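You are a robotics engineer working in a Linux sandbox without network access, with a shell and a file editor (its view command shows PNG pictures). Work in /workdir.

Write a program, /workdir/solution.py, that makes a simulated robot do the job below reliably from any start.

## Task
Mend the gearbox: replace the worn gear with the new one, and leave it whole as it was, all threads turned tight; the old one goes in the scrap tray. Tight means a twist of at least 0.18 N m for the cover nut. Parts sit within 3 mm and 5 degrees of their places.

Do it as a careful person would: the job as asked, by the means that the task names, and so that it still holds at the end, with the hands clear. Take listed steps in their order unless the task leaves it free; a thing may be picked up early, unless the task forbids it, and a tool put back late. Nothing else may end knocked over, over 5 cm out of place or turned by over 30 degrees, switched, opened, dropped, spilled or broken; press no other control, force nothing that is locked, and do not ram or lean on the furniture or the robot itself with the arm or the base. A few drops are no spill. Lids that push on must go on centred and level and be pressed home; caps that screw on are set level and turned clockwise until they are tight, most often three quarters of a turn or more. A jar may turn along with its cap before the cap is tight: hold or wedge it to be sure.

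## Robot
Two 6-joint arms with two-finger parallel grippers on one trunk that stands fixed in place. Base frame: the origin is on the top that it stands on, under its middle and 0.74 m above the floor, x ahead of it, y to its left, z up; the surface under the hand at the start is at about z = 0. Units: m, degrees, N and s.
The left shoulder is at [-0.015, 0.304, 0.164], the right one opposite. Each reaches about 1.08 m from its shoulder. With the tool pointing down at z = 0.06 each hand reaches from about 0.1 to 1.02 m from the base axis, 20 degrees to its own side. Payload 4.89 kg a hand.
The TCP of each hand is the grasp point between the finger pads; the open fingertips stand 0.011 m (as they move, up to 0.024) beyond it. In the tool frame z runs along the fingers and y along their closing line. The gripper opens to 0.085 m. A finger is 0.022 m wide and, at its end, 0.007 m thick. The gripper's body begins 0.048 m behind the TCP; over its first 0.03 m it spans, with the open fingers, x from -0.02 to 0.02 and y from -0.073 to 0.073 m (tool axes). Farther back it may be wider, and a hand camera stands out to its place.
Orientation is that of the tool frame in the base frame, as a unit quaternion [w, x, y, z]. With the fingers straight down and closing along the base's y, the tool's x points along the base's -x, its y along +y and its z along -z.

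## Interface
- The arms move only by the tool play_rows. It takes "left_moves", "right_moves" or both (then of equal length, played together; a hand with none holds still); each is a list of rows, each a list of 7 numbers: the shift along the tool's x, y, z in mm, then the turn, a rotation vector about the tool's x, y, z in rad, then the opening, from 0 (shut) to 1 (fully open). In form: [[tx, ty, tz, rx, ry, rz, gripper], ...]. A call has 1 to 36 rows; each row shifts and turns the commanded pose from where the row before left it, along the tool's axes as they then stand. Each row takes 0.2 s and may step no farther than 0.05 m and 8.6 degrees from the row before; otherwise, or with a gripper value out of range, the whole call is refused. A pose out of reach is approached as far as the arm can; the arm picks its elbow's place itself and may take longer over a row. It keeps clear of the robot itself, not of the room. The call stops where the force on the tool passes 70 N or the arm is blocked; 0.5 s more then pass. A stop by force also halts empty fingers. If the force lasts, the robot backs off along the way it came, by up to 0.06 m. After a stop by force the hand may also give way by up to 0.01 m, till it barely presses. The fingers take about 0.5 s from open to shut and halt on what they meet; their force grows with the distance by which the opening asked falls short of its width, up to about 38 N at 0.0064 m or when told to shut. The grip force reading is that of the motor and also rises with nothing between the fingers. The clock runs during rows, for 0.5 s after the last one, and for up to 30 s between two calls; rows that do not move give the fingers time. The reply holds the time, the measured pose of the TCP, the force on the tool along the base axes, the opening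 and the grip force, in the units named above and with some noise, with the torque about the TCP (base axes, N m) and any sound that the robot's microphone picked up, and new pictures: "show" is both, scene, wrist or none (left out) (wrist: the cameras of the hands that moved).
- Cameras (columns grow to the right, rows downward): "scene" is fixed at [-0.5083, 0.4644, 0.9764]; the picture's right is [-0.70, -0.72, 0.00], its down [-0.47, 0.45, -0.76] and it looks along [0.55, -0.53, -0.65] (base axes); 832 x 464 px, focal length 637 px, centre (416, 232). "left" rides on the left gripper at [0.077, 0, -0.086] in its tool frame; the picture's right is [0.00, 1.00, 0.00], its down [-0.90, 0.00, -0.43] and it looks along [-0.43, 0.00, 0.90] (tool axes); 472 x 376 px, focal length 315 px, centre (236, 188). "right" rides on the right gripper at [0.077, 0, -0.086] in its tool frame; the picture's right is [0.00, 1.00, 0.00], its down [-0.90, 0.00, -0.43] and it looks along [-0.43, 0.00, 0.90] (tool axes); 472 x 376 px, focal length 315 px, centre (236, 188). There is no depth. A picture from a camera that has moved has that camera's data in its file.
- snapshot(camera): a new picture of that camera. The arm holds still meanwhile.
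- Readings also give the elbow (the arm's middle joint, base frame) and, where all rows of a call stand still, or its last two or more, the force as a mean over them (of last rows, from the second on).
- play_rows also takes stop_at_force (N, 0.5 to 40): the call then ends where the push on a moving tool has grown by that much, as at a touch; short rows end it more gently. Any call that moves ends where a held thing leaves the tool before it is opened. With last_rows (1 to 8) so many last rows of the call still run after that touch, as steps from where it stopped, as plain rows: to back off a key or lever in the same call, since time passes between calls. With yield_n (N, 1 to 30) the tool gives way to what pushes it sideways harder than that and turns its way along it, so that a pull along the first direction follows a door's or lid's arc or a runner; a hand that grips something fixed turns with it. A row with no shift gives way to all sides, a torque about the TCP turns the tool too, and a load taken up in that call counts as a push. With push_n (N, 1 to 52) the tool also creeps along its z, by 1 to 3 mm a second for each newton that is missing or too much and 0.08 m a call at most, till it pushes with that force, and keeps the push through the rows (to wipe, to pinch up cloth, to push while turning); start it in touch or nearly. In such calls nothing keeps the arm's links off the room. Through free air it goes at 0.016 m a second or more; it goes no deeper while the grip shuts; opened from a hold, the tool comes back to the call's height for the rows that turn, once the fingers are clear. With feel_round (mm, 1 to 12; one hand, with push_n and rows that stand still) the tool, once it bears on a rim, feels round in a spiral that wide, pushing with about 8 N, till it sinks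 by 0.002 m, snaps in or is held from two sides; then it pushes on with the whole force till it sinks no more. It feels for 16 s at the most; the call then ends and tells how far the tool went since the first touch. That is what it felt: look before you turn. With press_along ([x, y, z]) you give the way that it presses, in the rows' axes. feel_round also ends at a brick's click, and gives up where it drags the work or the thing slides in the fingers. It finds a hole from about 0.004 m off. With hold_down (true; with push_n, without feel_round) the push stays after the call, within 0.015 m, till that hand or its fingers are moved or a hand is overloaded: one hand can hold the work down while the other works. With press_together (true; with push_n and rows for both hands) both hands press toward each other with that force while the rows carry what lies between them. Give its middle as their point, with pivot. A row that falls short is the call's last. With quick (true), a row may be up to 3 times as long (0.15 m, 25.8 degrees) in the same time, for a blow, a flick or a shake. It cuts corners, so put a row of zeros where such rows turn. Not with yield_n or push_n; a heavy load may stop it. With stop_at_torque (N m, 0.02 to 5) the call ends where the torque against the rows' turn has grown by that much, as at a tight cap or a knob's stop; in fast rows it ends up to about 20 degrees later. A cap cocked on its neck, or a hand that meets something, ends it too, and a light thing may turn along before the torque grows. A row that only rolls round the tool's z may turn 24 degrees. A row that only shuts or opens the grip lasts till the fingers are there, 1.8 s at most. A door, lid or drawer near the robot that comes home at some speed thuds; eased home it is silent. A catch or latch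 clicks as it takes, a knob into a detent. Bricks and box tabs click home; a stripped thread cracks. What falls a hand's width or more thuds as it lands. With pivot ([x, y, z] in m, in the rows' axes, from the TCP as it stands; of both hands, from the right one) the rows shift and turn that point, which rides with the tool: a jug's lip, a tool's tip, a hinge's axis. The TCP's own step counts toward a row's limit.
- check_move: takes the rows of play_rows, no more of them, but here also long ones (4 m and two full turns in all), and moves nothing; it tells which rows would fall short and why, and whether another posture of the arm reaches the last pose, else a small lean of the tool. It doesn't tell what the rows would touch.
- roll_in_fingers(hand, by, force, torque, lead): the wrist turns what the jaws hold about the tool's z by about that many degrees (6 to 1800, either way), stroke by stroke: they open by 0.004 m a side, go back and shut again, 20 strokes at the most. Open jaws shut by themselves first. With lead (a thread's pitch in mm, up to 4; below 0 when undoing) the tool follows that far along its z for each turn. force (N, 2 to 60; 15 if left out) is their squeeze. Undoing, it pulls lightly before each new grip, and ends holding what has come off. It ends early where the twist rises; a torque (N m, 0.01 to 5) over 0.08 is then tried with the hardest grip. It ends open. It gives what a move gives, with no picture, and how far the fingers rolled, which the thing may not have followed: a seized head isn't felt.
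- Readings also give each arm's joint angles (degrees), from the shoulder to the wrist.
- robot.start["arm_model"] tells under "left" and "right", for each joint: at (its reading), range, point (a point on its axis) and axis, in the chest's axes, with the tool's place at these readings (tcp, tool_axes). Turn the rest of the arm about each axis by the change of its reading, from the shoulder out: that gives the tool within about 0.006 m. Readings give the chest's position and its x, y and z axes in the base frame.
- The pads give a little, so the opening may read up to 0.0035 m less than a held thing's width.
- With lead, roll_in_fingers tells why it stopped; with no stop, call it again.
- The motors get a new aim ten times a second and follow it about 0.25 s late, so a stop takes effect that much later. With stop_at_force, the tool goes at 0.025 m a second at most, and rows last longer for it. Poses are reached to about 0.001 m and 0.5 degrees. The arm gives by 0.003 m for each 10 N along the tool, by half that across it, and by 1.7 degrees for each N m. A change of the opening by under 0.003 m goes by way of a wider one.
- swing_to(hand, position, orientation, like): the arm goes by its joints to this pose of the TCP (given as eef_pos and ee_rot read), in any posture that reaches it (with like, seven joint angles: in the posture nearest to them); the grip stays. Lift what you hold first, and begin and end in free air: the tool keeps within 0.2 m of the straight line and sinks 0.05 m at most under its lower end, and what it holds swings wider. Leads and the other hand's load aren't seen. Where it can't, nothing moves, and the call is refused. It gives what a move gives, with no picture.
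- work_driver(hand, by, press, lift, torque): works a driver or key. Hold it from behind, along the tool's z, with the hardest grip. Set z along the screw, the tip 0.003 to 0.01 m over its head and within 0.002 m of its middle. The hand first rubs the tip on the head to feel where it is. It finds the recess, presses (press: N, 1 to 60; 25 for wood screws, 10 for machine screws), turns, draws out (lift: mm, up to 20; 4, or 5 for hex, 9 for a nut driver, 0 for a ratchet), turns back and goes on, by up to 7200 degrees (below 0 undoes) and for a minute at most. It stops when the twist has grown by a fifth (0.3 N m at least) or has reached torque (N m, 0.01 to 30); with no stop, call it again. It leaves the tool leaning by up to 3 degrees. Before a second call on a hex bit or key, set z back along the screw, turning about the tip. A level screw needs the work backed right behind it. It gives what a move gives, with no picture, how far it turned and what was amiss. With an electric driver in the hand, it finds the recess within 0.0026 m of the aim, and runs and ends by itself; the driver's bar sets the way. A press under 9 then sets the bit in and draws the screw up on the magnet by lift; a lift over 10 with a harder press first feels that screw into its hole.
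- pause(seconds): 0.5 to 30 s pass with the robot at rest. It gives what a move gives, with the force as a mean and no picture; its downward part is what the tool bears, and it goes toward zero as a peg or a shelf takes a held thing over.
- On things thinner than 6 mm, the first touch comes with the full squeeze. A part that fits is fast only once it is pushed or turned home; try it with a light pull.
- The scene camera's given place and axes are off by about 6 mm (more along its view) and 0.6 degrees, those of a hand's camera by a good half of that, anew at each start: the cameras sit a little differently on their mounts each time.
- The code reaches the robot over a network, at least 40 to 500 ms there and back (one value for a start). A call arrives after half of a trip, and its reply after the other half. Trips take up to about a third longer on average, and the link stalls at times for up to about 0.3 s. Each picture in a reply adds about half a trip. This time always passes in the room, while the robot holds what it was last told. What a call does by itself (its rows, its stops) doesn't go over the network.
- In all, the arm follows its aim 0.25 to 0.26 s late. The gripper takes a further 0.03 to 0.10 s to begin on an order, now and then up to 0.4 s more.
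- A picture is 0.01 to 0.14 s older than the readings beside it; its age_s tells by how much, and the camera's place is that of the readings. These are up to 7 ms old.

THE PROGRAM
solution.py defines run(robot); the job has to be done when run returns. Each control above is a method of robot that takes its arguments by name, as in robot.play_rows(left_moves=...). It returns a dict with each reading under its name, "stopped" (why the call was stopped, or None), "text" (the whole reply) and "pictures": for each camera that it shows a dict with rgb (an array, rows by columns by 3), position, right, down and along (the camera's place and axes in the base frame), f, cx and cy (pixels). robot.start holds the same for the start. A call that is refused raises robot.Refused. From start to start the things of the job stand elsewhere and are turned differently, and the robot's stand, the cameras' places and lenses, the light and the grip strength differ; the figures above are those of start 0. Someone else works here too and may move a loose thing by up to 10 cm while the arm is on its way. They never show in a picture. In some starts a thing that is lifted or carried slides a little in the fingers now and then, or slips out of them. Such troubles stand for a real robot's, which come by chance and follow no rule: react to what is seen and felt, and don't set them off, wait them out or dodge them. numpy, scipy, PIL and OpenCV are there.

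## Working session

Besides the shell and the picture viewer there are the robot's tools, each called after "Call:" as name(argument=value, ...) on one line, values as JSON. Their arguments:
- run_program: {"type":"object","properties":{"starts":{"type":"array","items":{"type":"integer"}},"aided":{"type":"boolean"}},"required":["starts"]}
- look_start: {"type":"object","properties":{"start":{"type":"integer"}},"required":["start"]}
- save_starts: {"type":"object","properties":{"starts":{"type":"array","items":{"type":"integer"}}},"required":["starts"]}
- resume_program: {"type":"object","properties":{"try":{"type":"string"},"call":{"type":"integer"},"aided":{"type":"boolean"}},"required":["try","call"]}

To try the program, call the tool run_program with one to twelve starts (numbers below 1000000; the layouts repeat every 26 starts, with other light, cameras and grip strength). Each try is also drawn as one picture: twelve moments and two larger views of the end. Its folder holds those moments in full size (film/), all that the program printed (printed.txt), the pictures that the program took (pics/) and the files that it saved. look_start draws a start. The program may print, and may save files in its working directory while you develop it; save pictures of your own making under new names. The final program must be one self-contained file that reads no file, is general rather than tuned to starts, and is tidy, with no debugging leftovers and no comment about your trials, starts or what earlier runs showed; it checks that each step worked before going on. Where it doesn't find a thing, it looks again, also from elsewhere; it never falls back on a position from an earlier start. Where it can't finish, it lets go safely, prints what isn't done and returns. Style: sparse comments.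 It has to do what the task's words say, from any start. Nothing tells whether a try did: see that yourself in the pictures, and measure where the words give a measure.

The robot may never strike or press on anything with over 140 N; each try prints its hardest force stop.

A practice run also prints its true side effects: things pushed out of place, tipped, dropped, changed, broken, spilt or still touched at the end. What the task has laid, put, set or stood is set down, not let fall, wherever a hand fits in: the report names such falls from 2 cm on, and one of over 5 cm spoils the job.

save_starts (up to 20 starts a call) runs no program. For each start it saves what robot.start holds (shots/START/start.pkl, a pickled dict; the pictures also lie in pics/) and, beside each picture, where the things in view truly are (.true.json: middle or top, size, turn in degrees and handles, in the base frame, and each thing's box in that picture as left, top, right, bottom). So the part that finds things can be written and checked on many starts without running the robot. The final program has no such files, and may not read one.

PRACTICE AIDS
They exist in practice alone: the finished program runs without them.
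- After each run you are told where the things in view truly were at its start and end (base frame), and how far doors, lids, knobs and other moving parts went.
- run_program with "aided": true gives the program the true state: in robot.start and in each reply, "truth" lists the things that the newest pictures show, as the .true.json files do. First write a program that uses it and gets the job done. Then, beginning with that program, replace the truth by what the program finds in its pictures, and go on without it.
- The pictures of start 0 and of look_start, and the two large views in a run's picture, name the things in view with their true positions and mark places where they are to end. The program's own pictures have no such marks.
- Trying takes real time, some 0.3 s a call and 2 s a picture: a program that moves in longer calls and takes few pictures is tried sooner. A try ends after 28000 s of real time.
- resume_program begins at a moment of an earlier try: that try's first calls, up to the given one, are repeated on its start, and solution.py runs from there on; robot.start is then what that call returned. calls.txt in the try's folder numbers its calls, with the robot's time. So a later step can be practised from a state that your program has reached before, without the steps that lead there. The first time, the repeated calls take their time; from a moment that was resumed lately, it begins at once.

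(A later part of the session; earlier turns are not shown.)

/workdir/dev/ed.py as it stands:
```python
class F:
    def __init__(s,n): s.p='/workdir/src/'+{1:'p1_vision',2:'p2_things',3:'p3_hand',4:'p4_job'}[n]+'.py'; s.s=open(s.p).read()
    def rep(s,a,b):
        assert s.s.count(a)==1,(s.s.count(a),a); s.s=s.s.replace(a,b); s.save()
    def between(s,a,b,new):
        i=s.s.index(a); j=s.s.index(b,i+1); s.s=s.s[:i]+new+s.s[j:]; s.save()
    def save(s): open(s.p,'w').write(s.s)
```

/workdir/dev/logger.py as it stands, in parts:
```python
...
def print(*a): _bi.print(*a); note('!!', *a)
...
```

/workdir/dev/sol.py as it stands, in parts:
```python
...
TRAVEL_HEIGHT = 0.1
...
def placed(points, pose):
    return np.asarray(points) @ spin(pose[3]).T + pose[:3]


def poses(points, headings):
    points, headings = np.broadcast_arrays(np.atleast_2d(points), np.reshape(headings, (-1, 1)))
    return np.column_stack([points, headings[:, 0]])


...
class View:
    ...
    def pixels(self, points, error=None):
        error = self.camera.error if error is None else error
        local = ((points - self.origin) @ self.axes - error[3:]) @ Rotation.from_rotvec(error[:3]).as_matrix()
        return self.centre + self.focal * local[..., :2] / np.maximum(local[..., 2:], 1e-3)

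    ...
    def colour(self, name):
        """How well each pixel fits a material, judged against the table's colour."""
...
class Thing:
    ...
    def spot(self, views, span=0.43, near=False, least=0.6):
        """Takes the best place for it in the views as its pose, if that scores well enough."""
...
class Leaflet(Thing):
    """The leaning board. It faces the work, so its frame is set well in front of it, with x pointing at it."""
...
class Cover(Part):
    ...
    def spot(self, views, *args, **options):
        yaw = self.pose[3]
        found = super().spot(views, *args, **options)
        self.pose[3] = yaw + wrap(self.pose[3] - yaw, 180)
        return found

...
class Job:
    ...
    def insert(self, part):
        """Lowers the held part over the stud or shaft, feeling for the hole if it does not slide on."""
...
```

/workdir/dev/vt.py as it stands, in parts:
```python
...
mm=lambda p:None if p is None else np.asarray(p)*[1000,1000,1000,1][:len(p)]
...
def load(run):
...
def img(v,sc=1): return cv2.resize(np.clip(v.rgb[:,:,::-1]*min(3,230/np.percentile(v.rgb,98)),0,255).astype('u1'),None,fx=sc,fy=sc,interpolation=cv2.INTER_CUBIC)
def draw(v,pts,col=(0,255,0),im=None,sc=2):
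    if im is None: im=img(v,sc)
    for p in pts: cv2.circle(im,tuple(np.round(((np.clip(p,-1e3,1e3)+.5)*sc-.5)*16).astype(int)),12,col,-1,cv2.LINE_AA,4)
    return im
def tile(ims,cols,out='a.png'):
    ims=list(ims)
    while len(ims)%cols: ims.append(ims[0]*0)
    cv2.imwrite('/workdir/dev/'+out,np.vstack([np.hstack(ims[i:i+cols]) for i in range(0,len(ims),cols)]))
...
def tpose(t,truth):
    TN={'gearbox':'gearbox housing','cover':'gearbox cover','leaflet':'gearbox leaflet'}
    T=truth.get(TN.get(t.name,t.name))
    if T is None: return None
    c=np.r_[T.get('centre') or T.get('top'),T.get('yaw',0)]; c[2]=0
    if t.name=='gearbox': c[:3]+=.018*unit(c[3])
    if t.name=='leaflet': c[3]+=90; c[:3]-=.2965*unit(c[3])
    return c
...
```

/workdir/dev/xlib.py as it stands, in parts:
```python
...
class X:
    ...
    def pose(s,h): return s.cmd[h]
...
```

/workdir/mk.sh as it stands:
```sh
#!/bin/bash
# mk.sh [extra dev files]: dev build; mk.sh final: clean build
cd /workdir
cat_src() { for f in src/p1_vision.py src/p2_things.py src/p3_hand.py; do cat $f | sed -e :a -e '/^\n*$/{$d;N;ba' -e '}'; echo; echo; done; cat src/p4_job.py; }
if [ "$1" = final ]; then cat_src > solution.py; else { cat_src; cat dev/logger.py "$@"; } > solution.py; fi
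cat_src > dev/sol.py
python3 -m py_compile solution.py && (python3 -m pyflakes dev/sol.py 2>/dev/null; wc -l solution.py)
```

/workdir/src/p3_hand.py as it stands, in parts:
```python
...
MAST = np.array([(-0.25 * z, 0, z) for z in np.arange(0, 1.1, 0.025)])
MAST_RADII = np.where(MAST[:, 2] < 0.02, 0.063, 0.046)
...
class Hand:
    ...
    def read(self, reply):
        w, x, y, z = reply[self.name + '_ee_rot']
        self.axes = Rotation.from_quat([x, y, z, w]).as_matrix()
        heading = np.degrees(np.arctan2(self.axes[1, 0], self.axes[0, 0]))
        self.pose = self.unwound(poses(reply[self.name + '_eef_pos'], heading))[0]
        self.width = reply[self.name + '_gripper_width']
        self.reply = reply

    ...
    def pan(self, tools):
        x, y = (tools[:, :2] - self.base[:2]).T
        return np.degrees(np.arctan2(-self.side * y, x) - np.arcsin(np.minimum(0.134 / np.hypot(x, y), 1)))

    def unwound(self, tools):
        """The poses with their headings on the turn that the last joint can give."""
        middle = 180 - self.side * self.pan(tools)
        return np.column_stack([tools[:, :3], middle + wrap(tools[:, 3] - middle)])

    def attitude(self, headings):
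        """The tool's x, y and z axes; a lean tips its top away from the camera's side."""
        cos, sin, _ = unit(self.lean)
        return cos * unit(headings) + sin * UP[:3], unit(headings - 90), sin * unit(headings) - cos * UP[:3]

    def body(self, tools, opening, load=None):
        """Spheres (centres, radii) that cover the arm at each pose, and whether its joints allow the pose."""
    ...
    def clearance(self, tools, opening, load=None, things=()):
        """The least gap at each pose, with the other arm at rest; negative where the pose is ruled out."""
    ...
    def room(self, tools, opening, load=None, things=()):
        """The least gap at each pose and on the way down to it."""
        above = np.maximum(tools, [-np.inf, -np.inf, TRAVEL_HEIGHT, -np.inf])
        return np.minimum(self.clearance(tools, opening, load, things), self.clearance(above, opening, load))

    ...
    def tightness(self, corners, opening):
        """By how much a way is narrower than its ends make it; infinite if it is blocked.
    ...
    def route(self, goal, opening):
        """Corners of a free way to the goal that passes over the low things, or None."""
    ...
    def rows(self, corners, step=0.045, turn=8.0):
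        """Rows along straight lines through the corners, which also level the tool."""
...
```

Call:
run_program(starts=[204,212,213,214,215,216,217,218,219,220,221,222], aided=true)

```text
start 204: the program ran to its end; ended at 737 s after 357 calls; force stops 0; side effects: none; picture: runs/027_start204/film.png
truly, at the start (base frame, m): gearbox housing middle [0.131, 0.09, 0.029], turned -68.0 degrees; new gear middle [0.259, 0.223, 0.009], turned 68.0 degrees; gearbox cover middle [0.138, 0.073, 0.04], turned -68.0 degrees; cover nut middle [0.138, 0.073, 0.054], turned -68.0 degrees; scrap tray top [0.17, -0.123, 0.004], turned -65.0 degrees; gearbox leaflet middle [0.417, 0.088, 0.133], turned -92.0 degrees; white jack plug middle [0.538, 0.511, 0.006], turned -90.0 degrees; yellow jack plug middle [0.538, 0.541, 0.006], turned -90.0 degrees; blue jack plug middle [0.538, 0.571, 0.006], turned -90.0 degrees; white patch lead middle [0.385, 0.51, 0.003]; yellow patch lead middle [0.385, 0.54, 0.003]; blue patch lead middle [0.385, 0.57, 0.003]; red jack plug middle [0.538, -0.331, 0.006], turned -90.0 degrees; green jack plug middle [0.538, -0.359, 0.006], turned -90.0 degrees; red patch lead middle [0.385, -0.33, 0.003]
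truly, at the end (base frame, m): gearbox housing middle [0.131, 0.088, 0.029], turned -69.0 degrees; new gear middle [0.129, 0.096, 0.028], turned -2.0 degrees; idler gear middle [0.138, 0.071, 0.035], turned -133.0 degrees; gearbox cover middle [0.138, 0.071, 0.039], turned -69.0 degrees; cover nut middle [0.138, 0.071, 0.054], turned 98.0 degrees; worn gear middle [0.169, -0.124, 0.013], turned -90.0 degrees; scrap tray top [0.17, -0.124, 0.004], turned -65.0 degrees; scrap tray middle [0.17, -0.124, 0.006], turned -65.0 degrees; gearbox leaflet middle [0.417, 0.088, 0.133], turned -92.0 degrees; spares tray middle [0.197, 0.328, 0.006], turned -93.0 degrees; red jack plug middle [0.232, -0.331, 0.006], turned -90.0 degrees; green jack plug middle [0.232, -0.359, 0.006], turned -90.0 degrees
The cover nut is tight at 0.32 N m.
The gearbox is mended.
clock 736.6 calls 357 cpu 44

start 212: the program ran to its end; ended at 656 s after 340 calls; force stops 0; side effects: none; picture: runs/027_start212/film.png
truly, at the start (base frame, m): gearbox housing middle [0.206, -0.021, 0.029], turned -68.0 degrees; gearbox cover middle [0.212, -0.038, 0.04], turned -68.0 degrees; cover nut middle [0.212, -0.038, 0.054], turned -68.0 degrees; gearbox leaflet middle [0.462, -0.003, 0.133], turned -85.0 degrees; red jack plug middle [0.538, -0.431, 0.006], turned -90.0 degrees; green jack plug middle [0.538, -0.459, 0.006], turned -90.0 degrees; red patch lead middle [0.385, -0.43, 0.003]; green patch lead middle [0.385, -0.46, 0.003]
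truly, at the end (base frame, m): gearbox housing middle [0.204, -0.021, 0.029], turned -68.0 degrees; gearbox cover middle [0.21, -0.038, 0.039], turned -68.0 degrees; cover nut middle [0.21, -0.038, 0.054], turned -69.0 degrees; worn gear middle [0.165, -0.216, 0.013], turned -62.0 degrees; scrap tray top [0.165, -0.217, 0.004], turned -95.0 degrees; gearbox leaflet middle [0.462, -0.003, 0.133], turned -85.0 degrees; scrap tray middle [0.165, -0.217, 0.006], turned -95.0 degrees; spares tray middle [0.15, 0.17, 0.006], turned -95.0 degrees; red jack plug middle [0.232, -0.431, 0.006], turned -90.0 degrees; red patch lead middle [0.385, -0.43, 0.003]
The cover nut is tight at 0.37 N m.
The gearbox is mended.
clock 655.9 calls 340 cpu 42

start 213: the program ran to its end; ended at 534 s after 321 calls; force stops 0; side effects: none; picture: runs/027_start213/film.png
truly, at the start (base frame, m): gearbox housing middle [0.138, -0.013, 0.029], turned -118.0 degrees; new gear middle [0.283, 0.097, 0.009], turned 2.0 degrees; gearbox cover middle [0.13, -0.029, 0.04], turned -118.0 degrees; cover nut middle [0.13, -0.029, 0.054], turned -118.0 degrees; scrap tray top [0.157, -0.218, 0.004], turned -94.0 degrees; gearbox leaflet middle [0.449, -0.014, 0.133], turned -87.0 degrees; red jack plug middle [0.538, -0.431, 0.006], turned -90.0 degrees; green jack plug middle [0.538, -0.459, 0.006], turned -90.0 degrees; red patch lead middle [0.385, -0.43, 0.003]; green patch lead middle [0.385, -0.46, 0.003]; white jack plug middle [0.538, 0.411, 0.006], turned -90.0 degrees
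truly, at the end (base frame, m): gearbox housing middle [0.136, -0.012, 0.029], turned -119.0 degrees; gearbox cover middle [0.127, -0.028, 0.039], turned -118.0 degrees; cover nut middle [0.128, -0.028, 0.054], turned -41.0 degrees; worn gear middle [0.159, -0.218, 0.013], turned -117.0 degrees; scrap tray top [0.157, -0.218, 0.004], turned -94.0 degrees; scrap tray middle [0.157, -0.218, 0.006], turned -94.0 degrees; gearbox leaflet middle [0.449, -0.014, 0.133], turned -87.0 degrees; spares tray middle [0.131, 0.196, 0.006], turned -106.0 degrees; red jack plug middle [0.232, -0.431, 0.006], turned -90.0 degrees; green jack plug middle [0.232, -0.459, 0.006], turned -90.0 degrees; red patch lead middle [0.385, -0.43, 0.003]
The cover nut is tight at 0.33 N m.
The gearbox is mended.
clock 534.4 calls 321 cpu 28

start 214: the program ran to its end; ended at 673 s after 380 calls; force stops 0; side effects: none; picture: runs/027_start214/film.png
truly, at the start (base frame, m): gearbox housing middle [0.166, -0.003, 0.029], turned 98.0 degrees; new gear middle [0.029, -0.159, 0.013], turned 124.0 degrees; gearbox cover middle [0.164, 0.015, 0.04], turned 98.0 degrees; cover nut middle [0.164, 0.015, 0.054], turned 98.0 degrees; scrap tray top [0.036, 0.221, 0.004], turned 102.0 degrees
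truly, at the end (base frame, m): gearbox housing middle [0.166, 0.0, 0.029], turned 98.0 degrees; gearbox cover middle [0.164, 0.018, 0.039], turned 98.0 degrees; cover nut middle [0.164, 0.017, 0.054], turned 122.0 degrees; worn gear middle [0.035, 0.223, 0.013], turned 105.0 degrees; scrap tray top [0.036, 0.222, 0.004], turned 102.0 degrees; scrap tray middle [0.036, 0.222, 0.006], turned 102.0 degrees; spares tray middle [0.054, -0.198, 0.006], turned 88.0 degrees; gearbox leaflet middle [-0.204, 0.006, 0.133], turned 76.0 degrees
Trouble: the idler slipped out of the fingers.
The cover nut is tight at 0.35 N m.
The gearbox is mended.
clock 672.6 calls 380 cpu 34

start 215: the program ran to its end; ended at 583 s after 334 calls; force stops 0; side effects: none; picture: runs/027_start215/film.png
truly, at the start (base frame, m): gearbox housing middle [0.129, 0.007, 0.029], turned 107.0 degrees; new gear middle [0.016, -0.241, 0.013], turned 102.0 degrees; gearbox cover middle [0.124, 0.024, 0.04], turned 107.0 degrees; cover nut middle [0.124, 0.024, 0.054], turned 107.0 degrees; scrap tray top [0.023, 0.227, 0.004], turned 114.0 degrees
truly, at the end (base frame, m): gearbox housing middle [0.129, 0.006, 0.029], turned 108.0 degrees; new gear middle [0.131, -0.002, 0.028], turned 32.0 degrees; idler gear middle [0.123, 0.022, 0.035], turned -95.0 degrees; gearbox cover middle [0.123, 0.023, 0.039], turned 108.0 degrees; cover nut middle [0.123, 0.023, 0.054], turned -99.0 degrees; worn gear middle [0.021, 0.228, 0.013], turned 150.0 degrees; scrap tray top [0.023, 0.228, 0.004], turned 114.0 degrees; scrap tray middle [0.023, 0.228, 0.006], turned 114.0 degrees; spares tray middle [0.038, -0.2, 0.006], turned 92.0 degrees; gearbox leaflet middle [-0.231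, -0.011, 0.133], turned 91.0 degrees
The cover nut is tight at 0.38 N m.
The gearbox is mended.
clock 582.8 calls 334 cpu 28

start 216: the program ran to its end; ended at 707 s after 339 calls; force stops 0; side effects: none; picture: runs/027_start216/film.png
truly, at the start (base frame, m): gearbox housing middle [0.179, -0.006, 0.029], turned -103.0 degrees; gearbox cover middle [0.175, -0.024, 0.04], turned -103.0 degrees; cover nut middle [0.175, -0.024, 0.054], turned -103.0 degrees; scrap tray top [0.156, -0.203, 0.004], turned -100.0 degrees; red jack plug middle [0.538, -0.431, 0.006], turned -90.0 degrees; green jack plug middle [0.538, -0.459, 0.006], turned -90.0 degrees; red patch lead middle [0.385, -0.43, 0.003]; green patch lead middle [0.385, -0.46, 0.003]; white jack plug middle [0.538, 0.411, 0.006], turned -90.0 degrees; gearbox leaflet middle [0.454, -0.037, 0.133], turned -78.0 degrees; yellow jack plug middle [0.538, 0.441, 0.006], turned -90.0 degrees; blue jack plug middle [0.538, 0.471, 0.006], turned -90.0 degrees; white patch lead middle [0.385, 0.41, 0.003]; yellow patch lead middle [0.385, 0.44, 0.003]; blue patch lead middle [0.385, 0.47, 0.003]
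truly, at the end (base frame, m): gearbox housing middle [0.179, -0.007, 0.029], turned -103.0 degrees; new gear middle [0.18, 0.001, 0.028], turned 55.0 degrees; idler gear middle [0.175, -0.025, 0.035], turned -71.0 degrees; gearbox cover middle [0.175, -0.025, 0.039], turned -103.0 degrees; cover nut middle [0.175, -0.025, 0.054], turned 34.0 degrees; worn gear middle [0.158, -0.203, 0.013], turned -105.0 degrees; scrap tray top [0.156, -0.203, 0.004], turned -100.0 degrees; scrap tray middle [0.156, -0.203, 0.006], turned -100.0 degrees; gearbox leaflet middle [0.454, -0.037, 0.133], turned -78.0 degrees; spares tray middle [0.155, 0.187, 0.006], turned -84.0 degrees; red jack plug middle [0.232, -0.431, 0.006], turned -90.0 degrees; green jack plug middle [0.232, -0.459, 0.006], turned -90.0 degrees; red patch lead middle [0.385, -0.43, 0.003]
The cover nut is tight at 0.38 N m.
The gearbox is mended.
clock 706.2 calls 339 cpu 44

start 217: the program ran to its end; ended at 607 s after 334 calls; force stops 0; side effects: none; picture: runs/027_start217/film.png
truly, at the start (base frame, m): gearbox housing middle [0.201, -0.009, 0.029], turned -79.0 degrees; new gear middle [0.096, -0.006, 0.009], turned -23.0 degrees; gearbox cover middle [0.205, -0.027, 0.04], turned -79.0 degrees; cover nut middle [0.205, -0.027, 0.054], turned -79.0 degrees; scrap tray top [0.07, -0.212, 0.004], turned -108.0 degrees; gearbox leaflet middle [0.406, -0.046, 0.133], turned -96.0 degrees; red jack plug middle [0.488, -0.431, 0.006], turned -90.0 degrees; green jack plug middle [0.488, -0.459, 0.006], turned -90.0 degrees; white jack plug middle [0.488, 0.411, 0.006], turned -90.0 degrees; yellow jack plug middle [0.488, 0.441, 0.006], turned -90.0 degrees; red patch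 lead middle [0.335, -0.43, 0.003]; green patch lead middle [0.335, -0.46, 0.003]; blue jack plug middle [0.488, 0.471, 0.006], turned -90.0 degrees; white patch lead middle [0.335, 0.41, 0.003]
truly, at the end (base frame, m): gearbox housing middle [0.2, -0.009, 0.029], turned -80.0 degrees; gearbox cover middle [0.203, -0.027, 0.039], turned -80.0 degrees; cover nut middle [0.203, -0.026, 0.054], turned -69.0 degrees; worn gear middle [0.07, -0.21, 0.013], turned -90.0 degrees; scrap tray top [0.07, -0.212, 0.004], turned -108.0 degrees; gearbox leaflet middle [0.406, -0.046, 0.133], turned -96.0 degrees; scrap tray middle [0.07, -0.212, 0.006], turned -108.0 degrees; spares tray middle [0.087, 0.193, 0.006], turned -89.0 degrees; red patch lead middle [0.335, -0.43, 0.003]; red jack plug middle [0.182, -0.431, 0.006], turned -90.0 degrees
The cover nut is tight at 0.34 N m.
The gearbox is mended.
clock 607.0 calls 334 cpu 42

start 218: the program ran to its end; ended at 605 s after 345 calls; force stops 0; side effects: none; picture: runs/027_start218/film.png
truly, at the start (base frame, m): gearbox housing middle [0.184, -0.112, 0.029], turned -41.0 degrees; new gear middle [0.052, 0.163, 0.009], turned 79.0 degrees; gearbox cover middle [0.197, -0.123, 0.04], turned -41.0 degrees; cover nut middle [0.197, -0.123, 0.054], turned -41.0 degrees; gearbox leaflet middle [0.457, -0.122, 0.133], turned -77.0 degrees; red patch lead middle [0.385, -0.53, 0.003]; green patch lead middle [0.385, -0.56, 0.003]; red jack plug middle [0.538, -0.531, 0.006], turned -90.0 degrees; green jack plug middle [0.538, -0.559, 0.006], turned -90.0 degrees; spares tray middle [0.186, 0.074, 0.006], turned -84.0 degrees; scrap tray middle [0.195, -0.306, 0.006], turned -106.0 degrees
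truly, at the end (base frame, m): gearbox housing middle [0.183, -0.11, 0.029], turned -40.0 degrees; gearbox cover middle [0.197, -0.121, 0.039], turned -41.0 degrees; cover nut middle [0.197, -0.122, 0.054], turned 17.0 degrees; worn gear middle [0.194, -0.303, 0.013], turned -32.0 degrees; scrap tray top [0.195, -0.306, 0.004], turned -106.0 degrees; spares tray middle [0.186, 0.074, 0.006], turned -84.0 degrees; gearbox leaflet middle [0.457, -0.122, 0.133], turned -77.0 degrees; scrap tray middle [0.195, -0.306, 0.006], turned -106.0 degrees; white jack plug middle [0.232, 0.311, 0.006], turned -90.0 degrees; white patch lead middle [0.385, 0.31, 0.003]; yellow jack plug middle [0.232, 0.341, 0.006], turned -90.0 degrees
The cover nut is tight at 0.36 N m.
The gearbox is mended.
clock 604.8 calls 345 cpu 42

start 219: the program ran to its end; ended at 681 s after 340 calls; force stops 0; side effects: none; picture: runs/027_start219/film.png
truly, at the start (base frame, m): gearbox housing middle [0.201, -0.016, 0.029], turned -116.0 degrees; new gear middle [0.1, 0.185, 0.013], turned -130.0 degrees; gearbox cover middle [0.193, -0.032, 0.04], turned -116.0 degrees; cover nut middle [0.193, -0.032, 0.054], turned -116.0 degrees; scrap tray top [0.188, -0.226, 0.004], turned -75.0 degrees; gearbox leaflet middle [0.466, -0.021, 0.133], turned -84.0 degrees; red jack plug middle [0.538, -0.431, 0.006], turned -90.0 degrees; green jack plug middle [0.538, -0.459, 0.006], turned -90.0 degrees; white jack plug middle [0.538, 0.411, 0.006], turned -90.0 degrees; red patch lead middle [0.385, -0.43, 0.003]; yellow jack plug middle [0.538, 0.441, 0.006], turned -90.0 degrees; green patch lead middle [0.385, -0.46, 0.003]; white patch lead middle [0.385, 0.41, 0.003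]; blue jack plug middle [0.538, 0.471, 0.006], turned -90.0 degrees; yellow patch lead middle [0.385, 0.44, 0.003]; blue patch lead middle [0.385, 0.47, 0.003]
truly, at the end (base frame, m): gearbox housing middle [0.2, -0.015, 0.029], turned -117.0 degrees; gearbox cover middle [0.192, -0.031, 0.039], turned -116.0 degrees; cover nut middle [0.192, -0.031, 0.054], turned -8.0 degrees; worn gear middle [0.192, -0.227, 0.013], turned -121.0 degrees; scrap tray top [0.188, -0.226, 0.004], turned -75.0 degrees; scrap tray middle [0.188, -0.226, 0.006], turned -75.0 degrees; gearbox leaflet middle [0.466, -0.021, 0.133], turned -84.0 degrees; spares tray middle [0.143, 0.177, 0.006], turned -90.0 degrees; red jack plug middle [0.232, -0.431, 0.006], turned -90.0 degrees; red patch lead middle [0.385, -0.43, 0.003]; green jack plug middle [0.232, -0.459, 0.006], turned -90.0 degrees; green patch lead middle [0.385, -0.46, 0.003]
The cover nut is tight at 0.35 N m.
The gearbox is mended.
clock 680.4 calls 340 cpu 44

start 220: the program ran to its end; ended at 713 s after 378 calls; force stops 0; side effects: none; picture: runs/027_start220/film.png
truly, at the start (base frame, m): gearbox housing middle [0.182, -0.015, 0.029], turned -109.0 degrees; new gear middle [0.15, 0.207, 0.013], turned -153.0 degrees; gearbox cover middle [0.176, -0.032, 0.04], turned -109.0 degrees; cover nut middle [0.176, -0.032, 0.054], turned -109.0 degrees; scrap tray top [0.191, -0.246, 0.004], turned -68.0 degrees; gearbox leaflet middle [0.457, 0.017, 0.133], turned -98.0 degrees; red jack plug middle [0.538, -0.431, 0.006], turned -90.0 degrees; green jack plug middle [0.538, -0.459, 0.006], turned -90.0 degrees; red patch lead middle [0.385, -0.43, 0.003]; green patch lead middle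 [0.385, -0.46, 0.003]; scrap tray middle [0.191, -0.246, 0.006], turned -68.0 degrees; white jack plug middle [0.538, 0.411, 0.006], turned -90.0 degrees
truly, at the end (base frame, m): gearbox housing middle [0.18, -0.014, 0.029], turned -109.0 degrees; gearbox cover middle [0.175, -0.031, 0.039], turned -109.0 degrees; cover nut middle [0.175, -0.031, 0.054], turned -115.0 degrees; worn gear middle [0.195, -0.245, 0.013], turned -105.0 degrees; scrap tray top [0.191, -0.246, 0.004], turned -68.0 degrees; scrap tray middle [0.191, -0.246, 0.006], turned -68.0 degrees; gearbox leaflet middle [0.457, 0.017, 0.133], turned -98.0 degrees; spares tray middle [0.189, 0.187, 0.006], turned -85.0 degrees; red jack plug middle [0.232, -0.431, 0.006], turned -90.0 degrees; green jack plug middle [0.232, -0.459, 0.006], turned -90.0 degrees; red patch lead middle [0.385, -0.43, 0.003]
Trouble: the fingers missed the idler.
The cover nut is tight at 0.38 N m.
The gearbox is mended.
clock 713.1 calls 378 cpu 48

start 221: the program ran to its end; ended at 48 s after 21 calls; force stops 0; side effects: none; picture: runs/027_start221/film.png
truly, at the start (base frame, m): gearbox housing middle [0.133, 0.006, 0.029], turned 94.0 degrees; new gear middle [0.082, -0.273, 0.009], turned -129.0 degrees; gearbox cover middle [0.132, 0.024, 0.04], turned 94.0 degrees; cover nut middle [0.132, 0.024, 0.054], turned 94.0 degrees; scrap tray top [0.074, 0.216, 0.004], turned 75.0 degrees
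truly, at the end (base frame, m): gearbox housing middle [0.133, 0.006, 0.029], turned 94.0 degrees; new gear middle [0.082, -0.273, 0.009], turned -129.0 degrees; gearbox cover middle [0.132, 0.024, 0.04], turned 94.0 degrees; cover nut middle [0.132, 0.024, 0.054], turned 94.0 degrees; scrap tray top [0.074, 0.216, 0.004], turned 75.0 degrees; spares tray middle [0.057, -0.185, 0.006], turned 88.0 degrees; scrap tray middle [0.074, 0.216, 0.006], turned 75.0 degrees; gearbox leaflet middle [-0.217, -0.001, 0.133], turned 79.0 degrees; white jack plug middle [-0.032, -0.411, 0.006], turned 90.0 degrees
Trouble: the left hand has no free way.
Trouble: the left hand has no free way.
Trouble: the left hand has no free way.
Trouble: the left hand has no free way.
Trouble: the left hand has no free way.
Trouble: the left hand has no free way.
Not done: find the things; take off the cover nut; take off the cover; take off the idler; put the worn gear in the scrap tray; put on the new gear; put on the idler; put on the cover; put on the cover nut; tighten the cover nut.
clock 47.8 calls 21 cpu 7

start 222: the program ran to its end; ended at 764 s after 373 calls; force stops 0; side effects: none; picture: runs/027_start222/film.png
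truly, at the start (base frame, m): gearbox housing middle [0.126, 0.095, 0.029], turned -81.0 degrees; new gear middle [0.24, 0.171, 0.009], turned 127.0 degrees; gearbox cover middle [0.128, 0.077, 0.04], turned -81.0 degrees; cover nut middle [0.128, 0.077, 0.054], turned -81.0 degrees; scrap tray top [0.165, -0.104, 0.004], turned -100.0 degrees; gearbox leaflet middle [0.418, 0.128, 0.133], turned -94.0 degrees; white patch lead middle [0.385, 0.51, 0.003]; yellow patch lead middle [0.385, 0.54, 0.003]; blue patch lead middle [0.385, 0.57, 0.003]; white jack plug middle [0.538, 0.511, 0.006], turned -90.0 degrees; yellow jack plug middle [0.538, 0.541, 0.006], turned -90.0 degrees; blue jack plug middle [0.538, 0.571, 0.006], turned -90.0 degrees; spares tray middle [0.192, 0.314, 0.006], turned -95.0 degrees; scrap tray middle [0.165, -0.104, 0.006], turned -100.0 degrees
truly, at the end (base frame, m): gearbox housing middle [0.124, 0.095, 0.029], turned -82.0 degrees; gearbox cover middle [0.127, 0.077, 0.039], turned -81.0 degrees; cover nut middle [0.127, 0.077, 0.054], turned -22.0 degrees; worn gear middle [0.161, -0.108, 0.013], turned -97.0 degrees; scrap tray top [0.165, -0.105, 0.004], turned -100.0 degrees; scrap tray middle [0.165, -0.105, 0.006], turned -100.0 degrees; gearbox leaflet middle [0.418, 0.128, 0.133], turned -94.0 degrees; spares tray middle [0.192, 0.314, 0.006], turned -95.0 degrees; red jack plug middle [0.232, -0.331, 0.006], turned -90.0 degrees
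The cover nut is tight at 0.35 N m.
The gearbox is mended.
clock 763.9 calls 373 cpu 53
```

```bash
cd /workdir && cut -c1-170 runs/027_start221/trace.txt | head -60; cat > dev/t43.py <<'E'
exec(open('/workdir/dev/vt.py').read())
d,V=load('027_start221'); T=tpose(Leaflet(),d['truth']); print(mm(T))
ims=[]
for v in V[:4]:
    ims+=[img(v),(255*np.dstack([v.colour('paper'),v.colour('wood'),v.colour('yellow')])).astype('u1')]
L=Leaflet(); L.spot(V[:4],.25); print(mm(L.pose),L.score)
for v,im in zip(V,ims[::2]):
    for c,p in L.pattern: draw(v,v.pixels(placed(p,L.pose)),(0,0,255),im,1); draw(v,v.pixels(placed(p,T)),(0,255,0),im,1)
tile(ims,4)
E
python3 dev/t43.py
```

```text
== STEP get_ready after call 0 clock 0
   #1 2s l r4  [565.5 315.7 380.3] az180.0 t0.1 F [0.3, -0.3, 0.4] T 0.0 w85.0 
   #2 3s r r2  [ 603.3 -277.6  379.8] az180.0 t0.1 F [-0.7, -0.6, 0.1] T -0.01 w84.9 
use left
   #4 6s r r11  [270.3   3.2 420.6] az180.0 t0.1 F [0.1, -0.3, -0.2] T -0.01 w84.9 
   #5 10s r r13  [  -9.1 -162.8  705.5] az180.0 t0.3 F [-0.4, 0.9, 0.9] T 0.0 w84.9 
== STEP check_cameras after call 5 clock 10.0
use left
survey 
   #7 16s l r25 show=wrist [159.  -60.7 380.3] az0.0 t0.1 F [0.2, 0.8, -0.3] T -0.01 w0.1 
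   #9 20s l r13 show=wrist [159.5 -59.2 380.6] az90.0 t0.3 F [0.9, 0.4, -0.2] T -0.01 w0.1 
   #11 25s l r13 show=wrist [160.4 -60.4 380.5] az180.0 t0.2 F [0.7, 0.4, 0.2] T -0.03 w0.1 
   #13 29s l r13 show=wrist [160.4 -60.4 380.6] az-90.1 t0.3 F [0.1, -1.1, -0.5] T -0.01 w0.1 
    match 0.81
  > spot leaflet True [ 70. -64.   0. 168.]
    match 0.85
  > spot gearbox True [130.  24.   0.  95.] err [-1.7  0. ] 1.0
    match 0.90
  > spot scrap tray True [ 74. 220.   0.  72.] err [0. 4.] -3.0
    match 0.89
  > spot new gear True [  82. -276.    0.    0.] err [ 0. -3.] 129.0
calibrate
   #15 37s l r13 show=wrist [189.7  28.8 138.5] az-175.0 t0.2 F [0.1, -0.5, 0.9] T -0.01 w85.2 
   #17 40s l r5 show=wrist [181.5   0.3 220.5] az159.1 t0.3 F [0.8, 1.1, 0.4] T -0.01 w85.2 
   #19 45s l r19 show=wrist [ 78.7 -38.4 221.9] az17.6 t0.2 F [0.5, -0.6, -0.5] T 0.01 w85.2 
   #21 48s l r4 show=wrist [ 76.3   3.3 139.7] az18.2 t0.3 F [0.3, 1.3, -0.2] T 0.01 w85.2 
    match 0.87
  > spot gearbox True [132.  22.   0.  95.] err [ 0.3 -2. ] 1.0
    outline 0.95 CAL [0.15, 0.54, -0.15] [-2.4  3.3  6.4]
use right
!! Trouble: the left hand has no free way.
recover
use right
!! Trouble: the left hand has no free way.
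recover
use right
!! Trouble: the left hand has no free way.
recover
use right
!! Trouble: the left hand has no free way.
recover
use right
!! Trouble: the left hand has no free way.
recover
use right
!! Trouble: the left hand has no free way.
!! Not done: find the things; take off the cover nut; take off the cover; take off the idler; put the worn gear in the scrap tray; put on the new gear; put on the idler; 
!! clock 47.8 calls 21 cpu 7
[ 74.1 -57.6   0.  169. ]
[ 70. -64.   0. 168.] 0.8068867
```

View /workdir/dev/a.png

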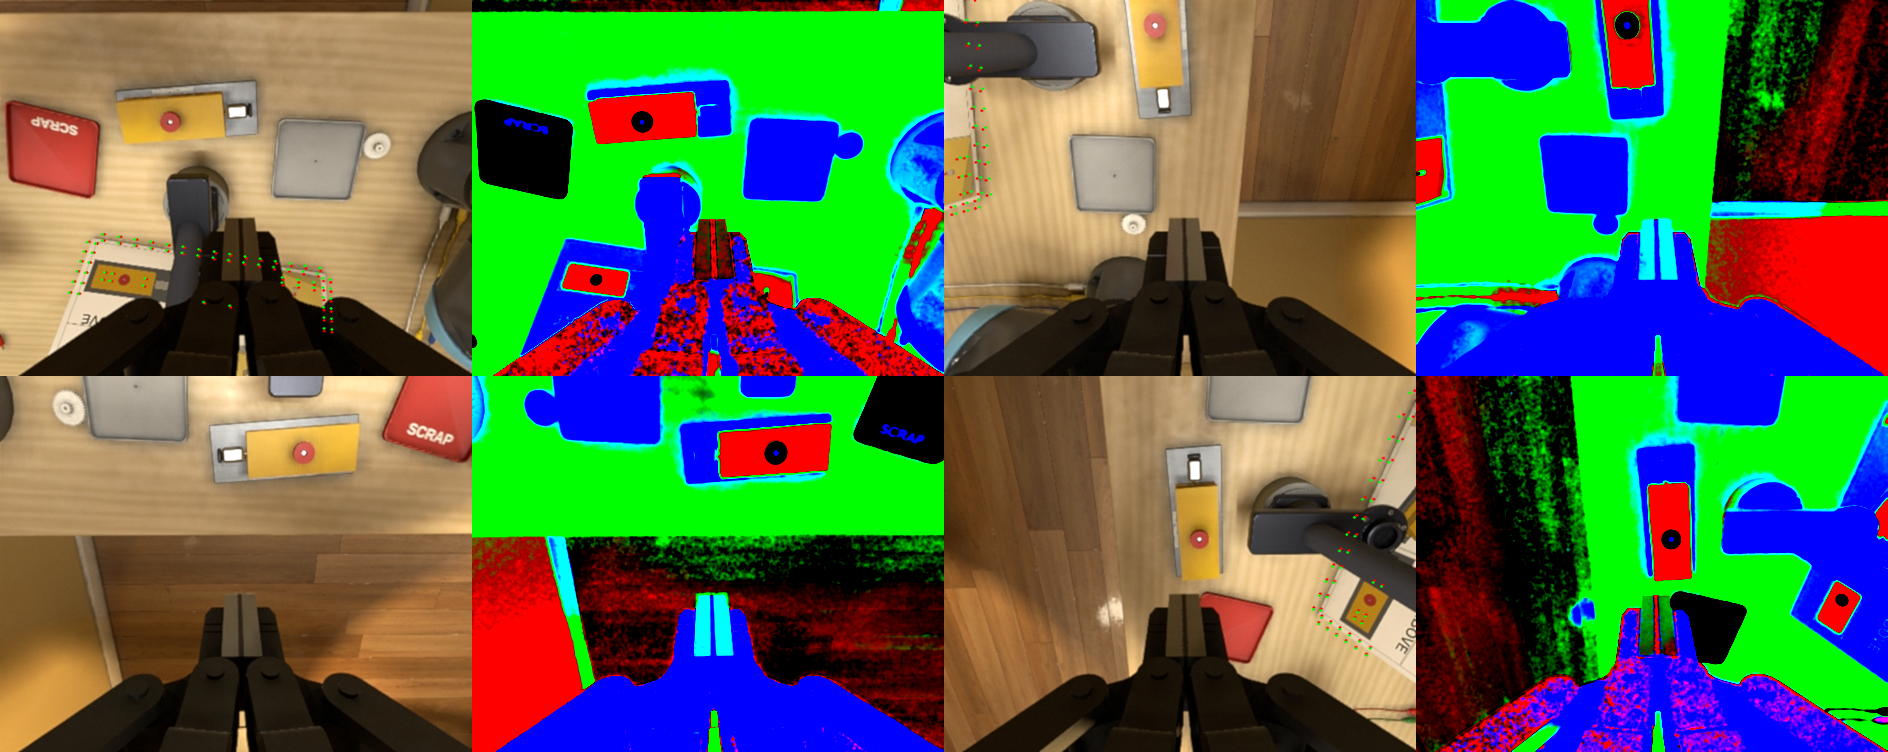

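```bash
cd /workdir && cat > dev/t44.py <<'E'
exec(open('/workdir/dev/vt.py').read())
d,V=load('027_start221'); j=Job(types.SimpleNamespace(Refused=KeyError,start=d['start'])); j.leaflet.pose=np.array([.07,-.064,0,168])
h=j.hands[0]; print(h.name,h.span,h.base)
h.pose=h.unwound(np.array([[.0763,.0033,.1397,18.2]]))[0]; h.axes=np.column_stack(h.attitude(h.pose[3])); h.width=h.opening=.085
print(mm(h.pose),h.clearance(h.pose[None],.085)*1000, h.pan(h.pose[None]))
goal=h.way_to_rest[0]
for height in (.1,.2,.35):
    first,last=(np.r_[p[:2],max(p[2],height),p[3]] for p in (h.pose,goal)); middle=(first+last)/2
    for det in [[]]+[[np.r_[x,first[1:]],np.r_[x,last[1:]]] for x in (.15,.22)]:
        corners=np.array([h.pose,first,*det,last,goal])
        path=np.vstack([np.linspace(a,b,2+int(np.abs((b-a)/[.012,.012,.012,8]).max())) for a,b in zip(corners,corners[1:])])
        print(height,len(det),(1000*h.clearance(path,.085))[:26].round(1))
C,r,_=h.body(h.pose[None],.085); D=cdist(C[0],MAST)-MAST_RADII-r[:,None]; print(D.min(1).round(3)*1000, (1000*(h.span-h.side*C[0,:,1]-r)).round())
E
python3 dev/t44.py
```

```text
left 0.508 [0.1 0.4 0.2]
[ 76.3   3.3 139.7  18.2] [5.3] [69.]
0.1 0 [  5.3   5.3   5.3  -0.2  -4.9  -8.9 -12.1 -14.7 -16.5 -17.8 -18.5 -18.7 -18.3 -17.5 -16.2 -14.5 -12.4 -10.   -7.2  -4.1  -0.7   3.    6.9  11.1  15.1  14.9]
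0.1 2 [  5.3   5.3   5.3   6.8   8.6  10.7  13.   15.5  18.1  19.5  19.5  14.9   9.2   4.   -0.8  -5.1  -9.  -12.5 -15.6 -18.3 -20.7 -22.7 -24.3 -25.6 -26.6 -27.2]
0.1 2 [ 5.3  5.3  5.3  7.1  9.2 11.6 14.3 17.3 19.6 19.  18.4 17.8 17.2 16.7 16.2 16.2 16.2 16.2 16.2 16.2 16.2 16.3 13.1 10.3  7.7  5.5]
0.2 0 [  5.3  -0.6  -6.2 -11.3 -16.1 -20.5 -24.5 -24.5 -26.6 -28.  -28.8 -29.1 -28.8 -28.  -26.8 -25.1 -23.  -20.5 -17.7 -14.6 -11.1  -7.4  -3.4   0.9   5.3  10. ]
0.2 2 [  5.3  -0.6  -6.2 -11.3 -16.1 -20.5 -24.5 -24.5 -22.7 -20.6 -18.2 -15.6 -12.7  -9.6  -6.4  -6.4  -9.8 -12.9 -15.7 -18.2 -20.3 -22.2 -23.8 -25.1 -26.2 -27. ]
0.2 2 [  5.3  -0.6  -6.2 -11.3 -16.1 -20.5 -24.5 -24.5 -22.4 -19.9 -17.1 -14.  -10.6  -7.   -3.1   1.    5.3   9.6  14.2  16.2  16.2  15.6  12.8  10.2   7.9   5.9]
0.35 0 [  5.3  -1.6  -7.9 -13.7 -19.  -23.8 -28.1 -32.  -35.5 -38.5 -41.1 -43.3 -45.1 -46.6 -47.7 -48.5 -48.9 -49.  -48.7 -48.7 -46.7 -44.5 -42.  -39.3 -36.4 -33.4]
0.35 2 [  5.3  -1.6  -7.9 -13.7 -19.  -23.8 -28.1 -32.  -35.5 -38.5 -41.1 -43.3 -45.1 -46.6 -47.7 -48.5 -48.9 -49.  -48.7 -48.7 -46.7 -44.4 -41.8 -39.  -36.  -32.8]
0.35 2 [  5.3  -1.6  -7.9 -13.7 -19.  -23.8 -28.1 -32.  -35.5 -38.5 -41.1 -43.3 -45.1 -46.6 -47.7 -48.5 -48.9 -49.  -48.7 -48.7 -46.4 -43.7 -40.7 -37.4 -33.8 -30. ]
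[310. 288. 251. 301. 373. 179.  70. 133. 272. 277. 282. 288. 294. 301. 366. 331. 297. 267. 239. 216.  54.  50.  57.  61.  30. 125.  47.  60.  50.  52.  50.  71.  82.  75.  81.  75.] [ 13.   8.  62.  36.   5. 306. 364. 344.  74.  69.  64.  59.  54.  48.  57. 101. 145. 189. 233. 277. 480. 465. 460. 445. 495. 457. 458. 454. 446. 432. 435. 547. 542. 540. 543. 526.]
```

```bash
cd /workdir && python3 -c "
import pickle;L=pickle.load(open('/workdir/dev/layouts.pkl','rb'));print(type(L),len(L)); x=L[13]; print(str(x)[:900])"; ls shots | tr '\n' ' '; cat > dev/t45.py <<'E'
exec(open('/workdir/dev/vt.py').read())
import glob,json
from multiprocessing import Pool
LAY={}
for f in sorted(glob.glob('/workdir/runs/02[0-7]*/log.pkl')+glob.glob('/workdir/runs/01[5-9]*/log.pkl')):
    s=int(f.split('start')[1].split('/')[0])%26; d=pickle.load(open(f,'rb'))
    if 'start' in d and 'arm_model' in d['start'] and all(k in d['truth'] for k in ('gearbox leaflet','gearbox housing','scrap tray')): LAY[s]=(d['start'],d['truth'])
pickle.dump(LAY,open('/tmp/lay.pkl','wb')); print(sorted(LAY))
E
python3 dev/t45.py
```

```text
<class 'dict'> 26
{'gearbox housing': {'name': 'gearbox housing', 'centre': [0.133, 0.006, 0.029], 'size': [0.196, 0.076, 0.057], 'yaw': 94.0, 'tilt': 0, 'foot_top_z': [0.0, 0.057]}, 'new gear': {'name': 'new gear', 'centre': [0.082, -0.273, 0.009], 'size': [0.04, 0.04, 0.018], 'yaw': -129.0, 'tilt': 0, 'foot_top_z': [0.0, 0.018]}, 'gearbox cover': {'name': 'gearbox cover', 'centre': [0.132, 0.024, 0.04], 'size': [0.138, 0.056, 0.015], 'yaw': 94.0, 'tilt': 0, 'foot_top_z': [0.032, 0.047]}, 'cover nut': {'name': 'cover nut', 'centre': [0.132, 0.024, 0.054], 'size': [0.026, 0.026, 0.014], 'yaw': 94.0, 'tilt': 0, 'foot_top_z': [0.047, 0.061]}, 'spares tray': {'name': 'spares tray',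 'centre': [0.057, -0.185, 0.006], 'size': [0.13, 0.13, 0.012], 'yaw': 88.0, 'tilt': 0, 'foot_top_z': [0.0, 0.012]}, 'scrap tray': {'name': 'scrap tray', 'centre': [0.074, 0.216, 0.006], 'size': [0.13, 0.13, 0.012], 'yaw': 75.0, 't
0 1 10 11 12 13 14 15 16 17 18 19 2 20 21 22 23 24 25 3 4 5 6 7 8 9 [0, 1, 2, 3, 4, 5, 6, 7, 8, 9, 10, 11, 12, 13, 14, 15, 16, 17, 18, 19, 20, 21, 22, 23, 24, 25]
```

```bash
cd /workdir && cat > dev/t46.py <<'E'
exec(open('/workdir/dev/vt.py').read())
from multiprocessing import Pool
LAY=pickle.load(open('/tmp/lay.pkl','rb'))
def setpose(h,p,w): h.pose=np.array(p); h.axes=np.column_stack(h.attitude(p[3])); h.width=h.opening=w
def one(s):
    st,tr=LAY[s]; j=Job(types.SimpleNamespace(Refused=KeyError,start=st)); rng=np.random.default_rng(s)
    for t in (j.leaflet,j.box,j.scrap): t.pose=tpose(t,tr)
    out=[]
    for h in j.hands:
        h.span=abs(h.base[1])+.088
        P=h.unwound(np.column_stack([rng.uniform(-.03,.42,4000),rng.uniform(-.38,.38,4000),rng.choice([.03,.1,.14,.22],4000),rng.uniform(0,360,4000)]))
        P=P[h.room(P,.085)>0][:N]
        goals=[h.way_to_rest[0],*h.unwound(poses([.16,-.06*h.side,.38],[180]))]
        for i,p in enumerate(P):
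            for k,g in enumerate(goals+[P[i-1]]):
                setpose(h,p,.085); t0=time.process_time(); r=h.route(g,.085); dt=time.process_time()-t0
                tg=np.inf if r is None else h.tightness(np.vstack([p,r]),.085)
                out.append((s,h.side,k,*p,*g,tg,dt,0 if r is None else len(h.rows(r))))
    return out
N=int(sys.argv[1])
with Pool(2) as p: R=np.array(sum(p.map(one,[0,1,3,6,7,9,10,13,14,18,21,22]),[]))
pickle.dump(R,open('/tmp/R.pkl','wb'))
for k in range(3):
    r=R[R[:,2]==k]; print(k,len(r),'none',np.isinf(r[:,11]).sum(),'narrow',((r[:,11]>.002)&np.isfinite(r[:,11])).sum(),'>10mm',((r[:,11]>.01)&np.isfinite(r[:,11])).sum(),'time mean %.2f max %.2f'%(r[:,12].mean(),r[:,12].max()),'rows',r[:,13].mean())
for r in R[np.isinf(R[:,11])][:14]: print(r[:3],mm(r[3:7]),mm(r[7:11]))
E
time python3 dev/t46.py 40
```

```text
0 960 none 63 narrow 31 >10mm 1 time mean 0.04 max 0.37 rows 13.476041666666667
1 960 none 58 narrow 30 >10mm 1 time mean 0.03 max 0.40 rows 13.285416666666666
2 960 none 41 narrow 37 >10mm 5 time mean 0.04 max 0.43 rows 16.060416666666665
[0. 1. 0.] [ 91.4   9.4 140.  -13.5] [270.   0. 420. 180.]
[0. 1. 0.] [272.4 201.4  30.  148.8] [270.   0. 420. 180.]
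[0. 1. 1.] [272.4 201.4  30.  148.8] [160. -60. 380. 180.]
[ 0. -1.  0.] [ 278.  -251.1  100.   264.8] [270.  -0. 420. 180.]
[ 0. -1.  1.] [ 278.  -251.1  100.   264.8] [160.  60. 380. 180.]
[ 0. -1.  0.] [ 312.5 -302.9  140.   113. ] [270.  -0. 420. 180.]
[ 0. -1.  1.] [ 312.5 -302.9  140.   113. ] [160.  60. 380. 180.]
[1. 1. 2.] [110.3 -32.1 140.  121.7] [254.9 336.3 140.  348.4]
[1. 1. 0.] [260.6 269.4 100.   33. ] [270.   0. 420. 180.]
[1. 1. 1.] [260.6 269.4 100.   33. ] [160. -60. 380. 180.]
[1. 1. 2.] [260.6 269.4 100.   33. ] [ 182.4 -204.   220.   190.9]
[1. 1. 0.] [254.9 336.3 140.  348.4] [270.   0. 420. 180.]
[1. 1. 1.] [254.9 336.3 140.  348.4] [160. -60. 380. 180.]
[ 1. -1.  0.] [ 308.2 -352.6  140.    35.9] [270.  -0. 420. 180.]
real	1m27.161s
user	2m31.453s
sys	0m8.837s
```

```bash
cd /workdir && python3 - <<'E'
import sys; sys.path.insert(0,'dev')
from ed import F
f=F(3)
f.between("    def route(","    # Moves",'''    def ways(self, goal):
        """Corners of ways to the goal that pass over the low things: plain ones first, last those it came by."""
        for y in (0.0, -0.1 * self.side):
            for height in (TRAVEL_HEIGHT, 0.14, 0.2, 0.27, 0.35):
                first, last = (np.r_[p[:2], max(p[2], height), p[3]] for p in (self.pose, goal))
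                middle, xs = (first + last) / 2, (0.15, 0.22, 0.3)
                if y:
                    detours = [[np.r_[x, y, first[2:]], np.r_[x, y, last[2:]]] for x in xs]
                else:
                    detours = [[]] + [[np.r_[x, side, middle[2:]]] for side in (middle[1], 0) for x in xs]
                    detours += [[np.r_[x, first[1:]], np.r_[x, last[1:]]] for x in xs[:2]]
                    if self.load:
                        # A load is turned over the table rather than over the gearbox.
                        detours.insert(0, [np.r_[last[:3], first[3]] if goal[2] < 0.04 else np.r_[first[:3], last[3]]])
                for detour in detours:
                    yield [first, *detour, last, goal]

    def route(self, goal, opening):
        """Corners of a free way to the goal, or None."""
        best, least = None, np.inf
        for corners in self.ways(goal):
            tightness = self.tightness([self.pose, *corners], opening)
            if tightness < least - 0.001:
                best, least = np.array(corners), tightness
            if least < 0.002:
                break
        return best

''')
E
./mk.sh >/dev/null; time python3 dev/t46.py 40
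```

```text
0 960 none 35 narrow 22 >10mm 3 time mean 0.05 max 0.57 rows 14.428125
1 960 none 35 narrow 22 >10mm 3 time mean 0.05 max 0.57 rows 14.121875
2 960 none 38 narrow 39 >10mm 6 time mean 0.05 max 0.60 rows 16.215625
[1. 1. 2.] [110.3 -32.1 140.  121.7] [254.9 336.3 140.  348.4]
[1. 1. 0.] [254.9 336.3 140.  348.4] [270.   0. 420. 180.]
[1. 1. 1.] [254.9 336.3 140.  348.4] [160. -60. 380. 180.]
[ 1. -1.  0.] [ 308.2 -352.6  140.    35.9] [270.  -0. 420. 180.]
[ 1. -1.  1.] [ 308.2 -352.6  140.    35.9] [160.  60. 380. 180.]
[ 1. -1.  2.] [ 277.1 -380.   140.    75.8] [ 308.2 -352.6  140.    35.9]
[ 1. -1.  2.] [141.7 223.7 220.  413.1] [ 277.1 -380.   140.    75.8]
[ 1. -1.  0.] [ 245.5 -299.   140.    66.2] [270.  -0. 420. 180.]
[ 1. -1.  1.] [ 245.5 -299.   140.    66.2] [160.  60. 380. 180.]
[ 1. -1.  2.] [ 245.5 -299.   140.    66.2] [108.7  33.4 220.  234.9]
[3. 1. 0.] [295.  206.3 140.  301.2] [270.   0. 420. 180.]
[3. 1. 1.] [295.  206.3 140.  301.2] [160. -60. 380. 180.]
[3. 1. 0.] [245.8 287.3 220.  272.6] [270.   0. 420. 180.]
[3. 1. 1.] [245.8 287.3 220.  272.6] [160. -60. 380. 180.]
real	1m51.781s
user	3m14.764s
sys	0m10.097s
```

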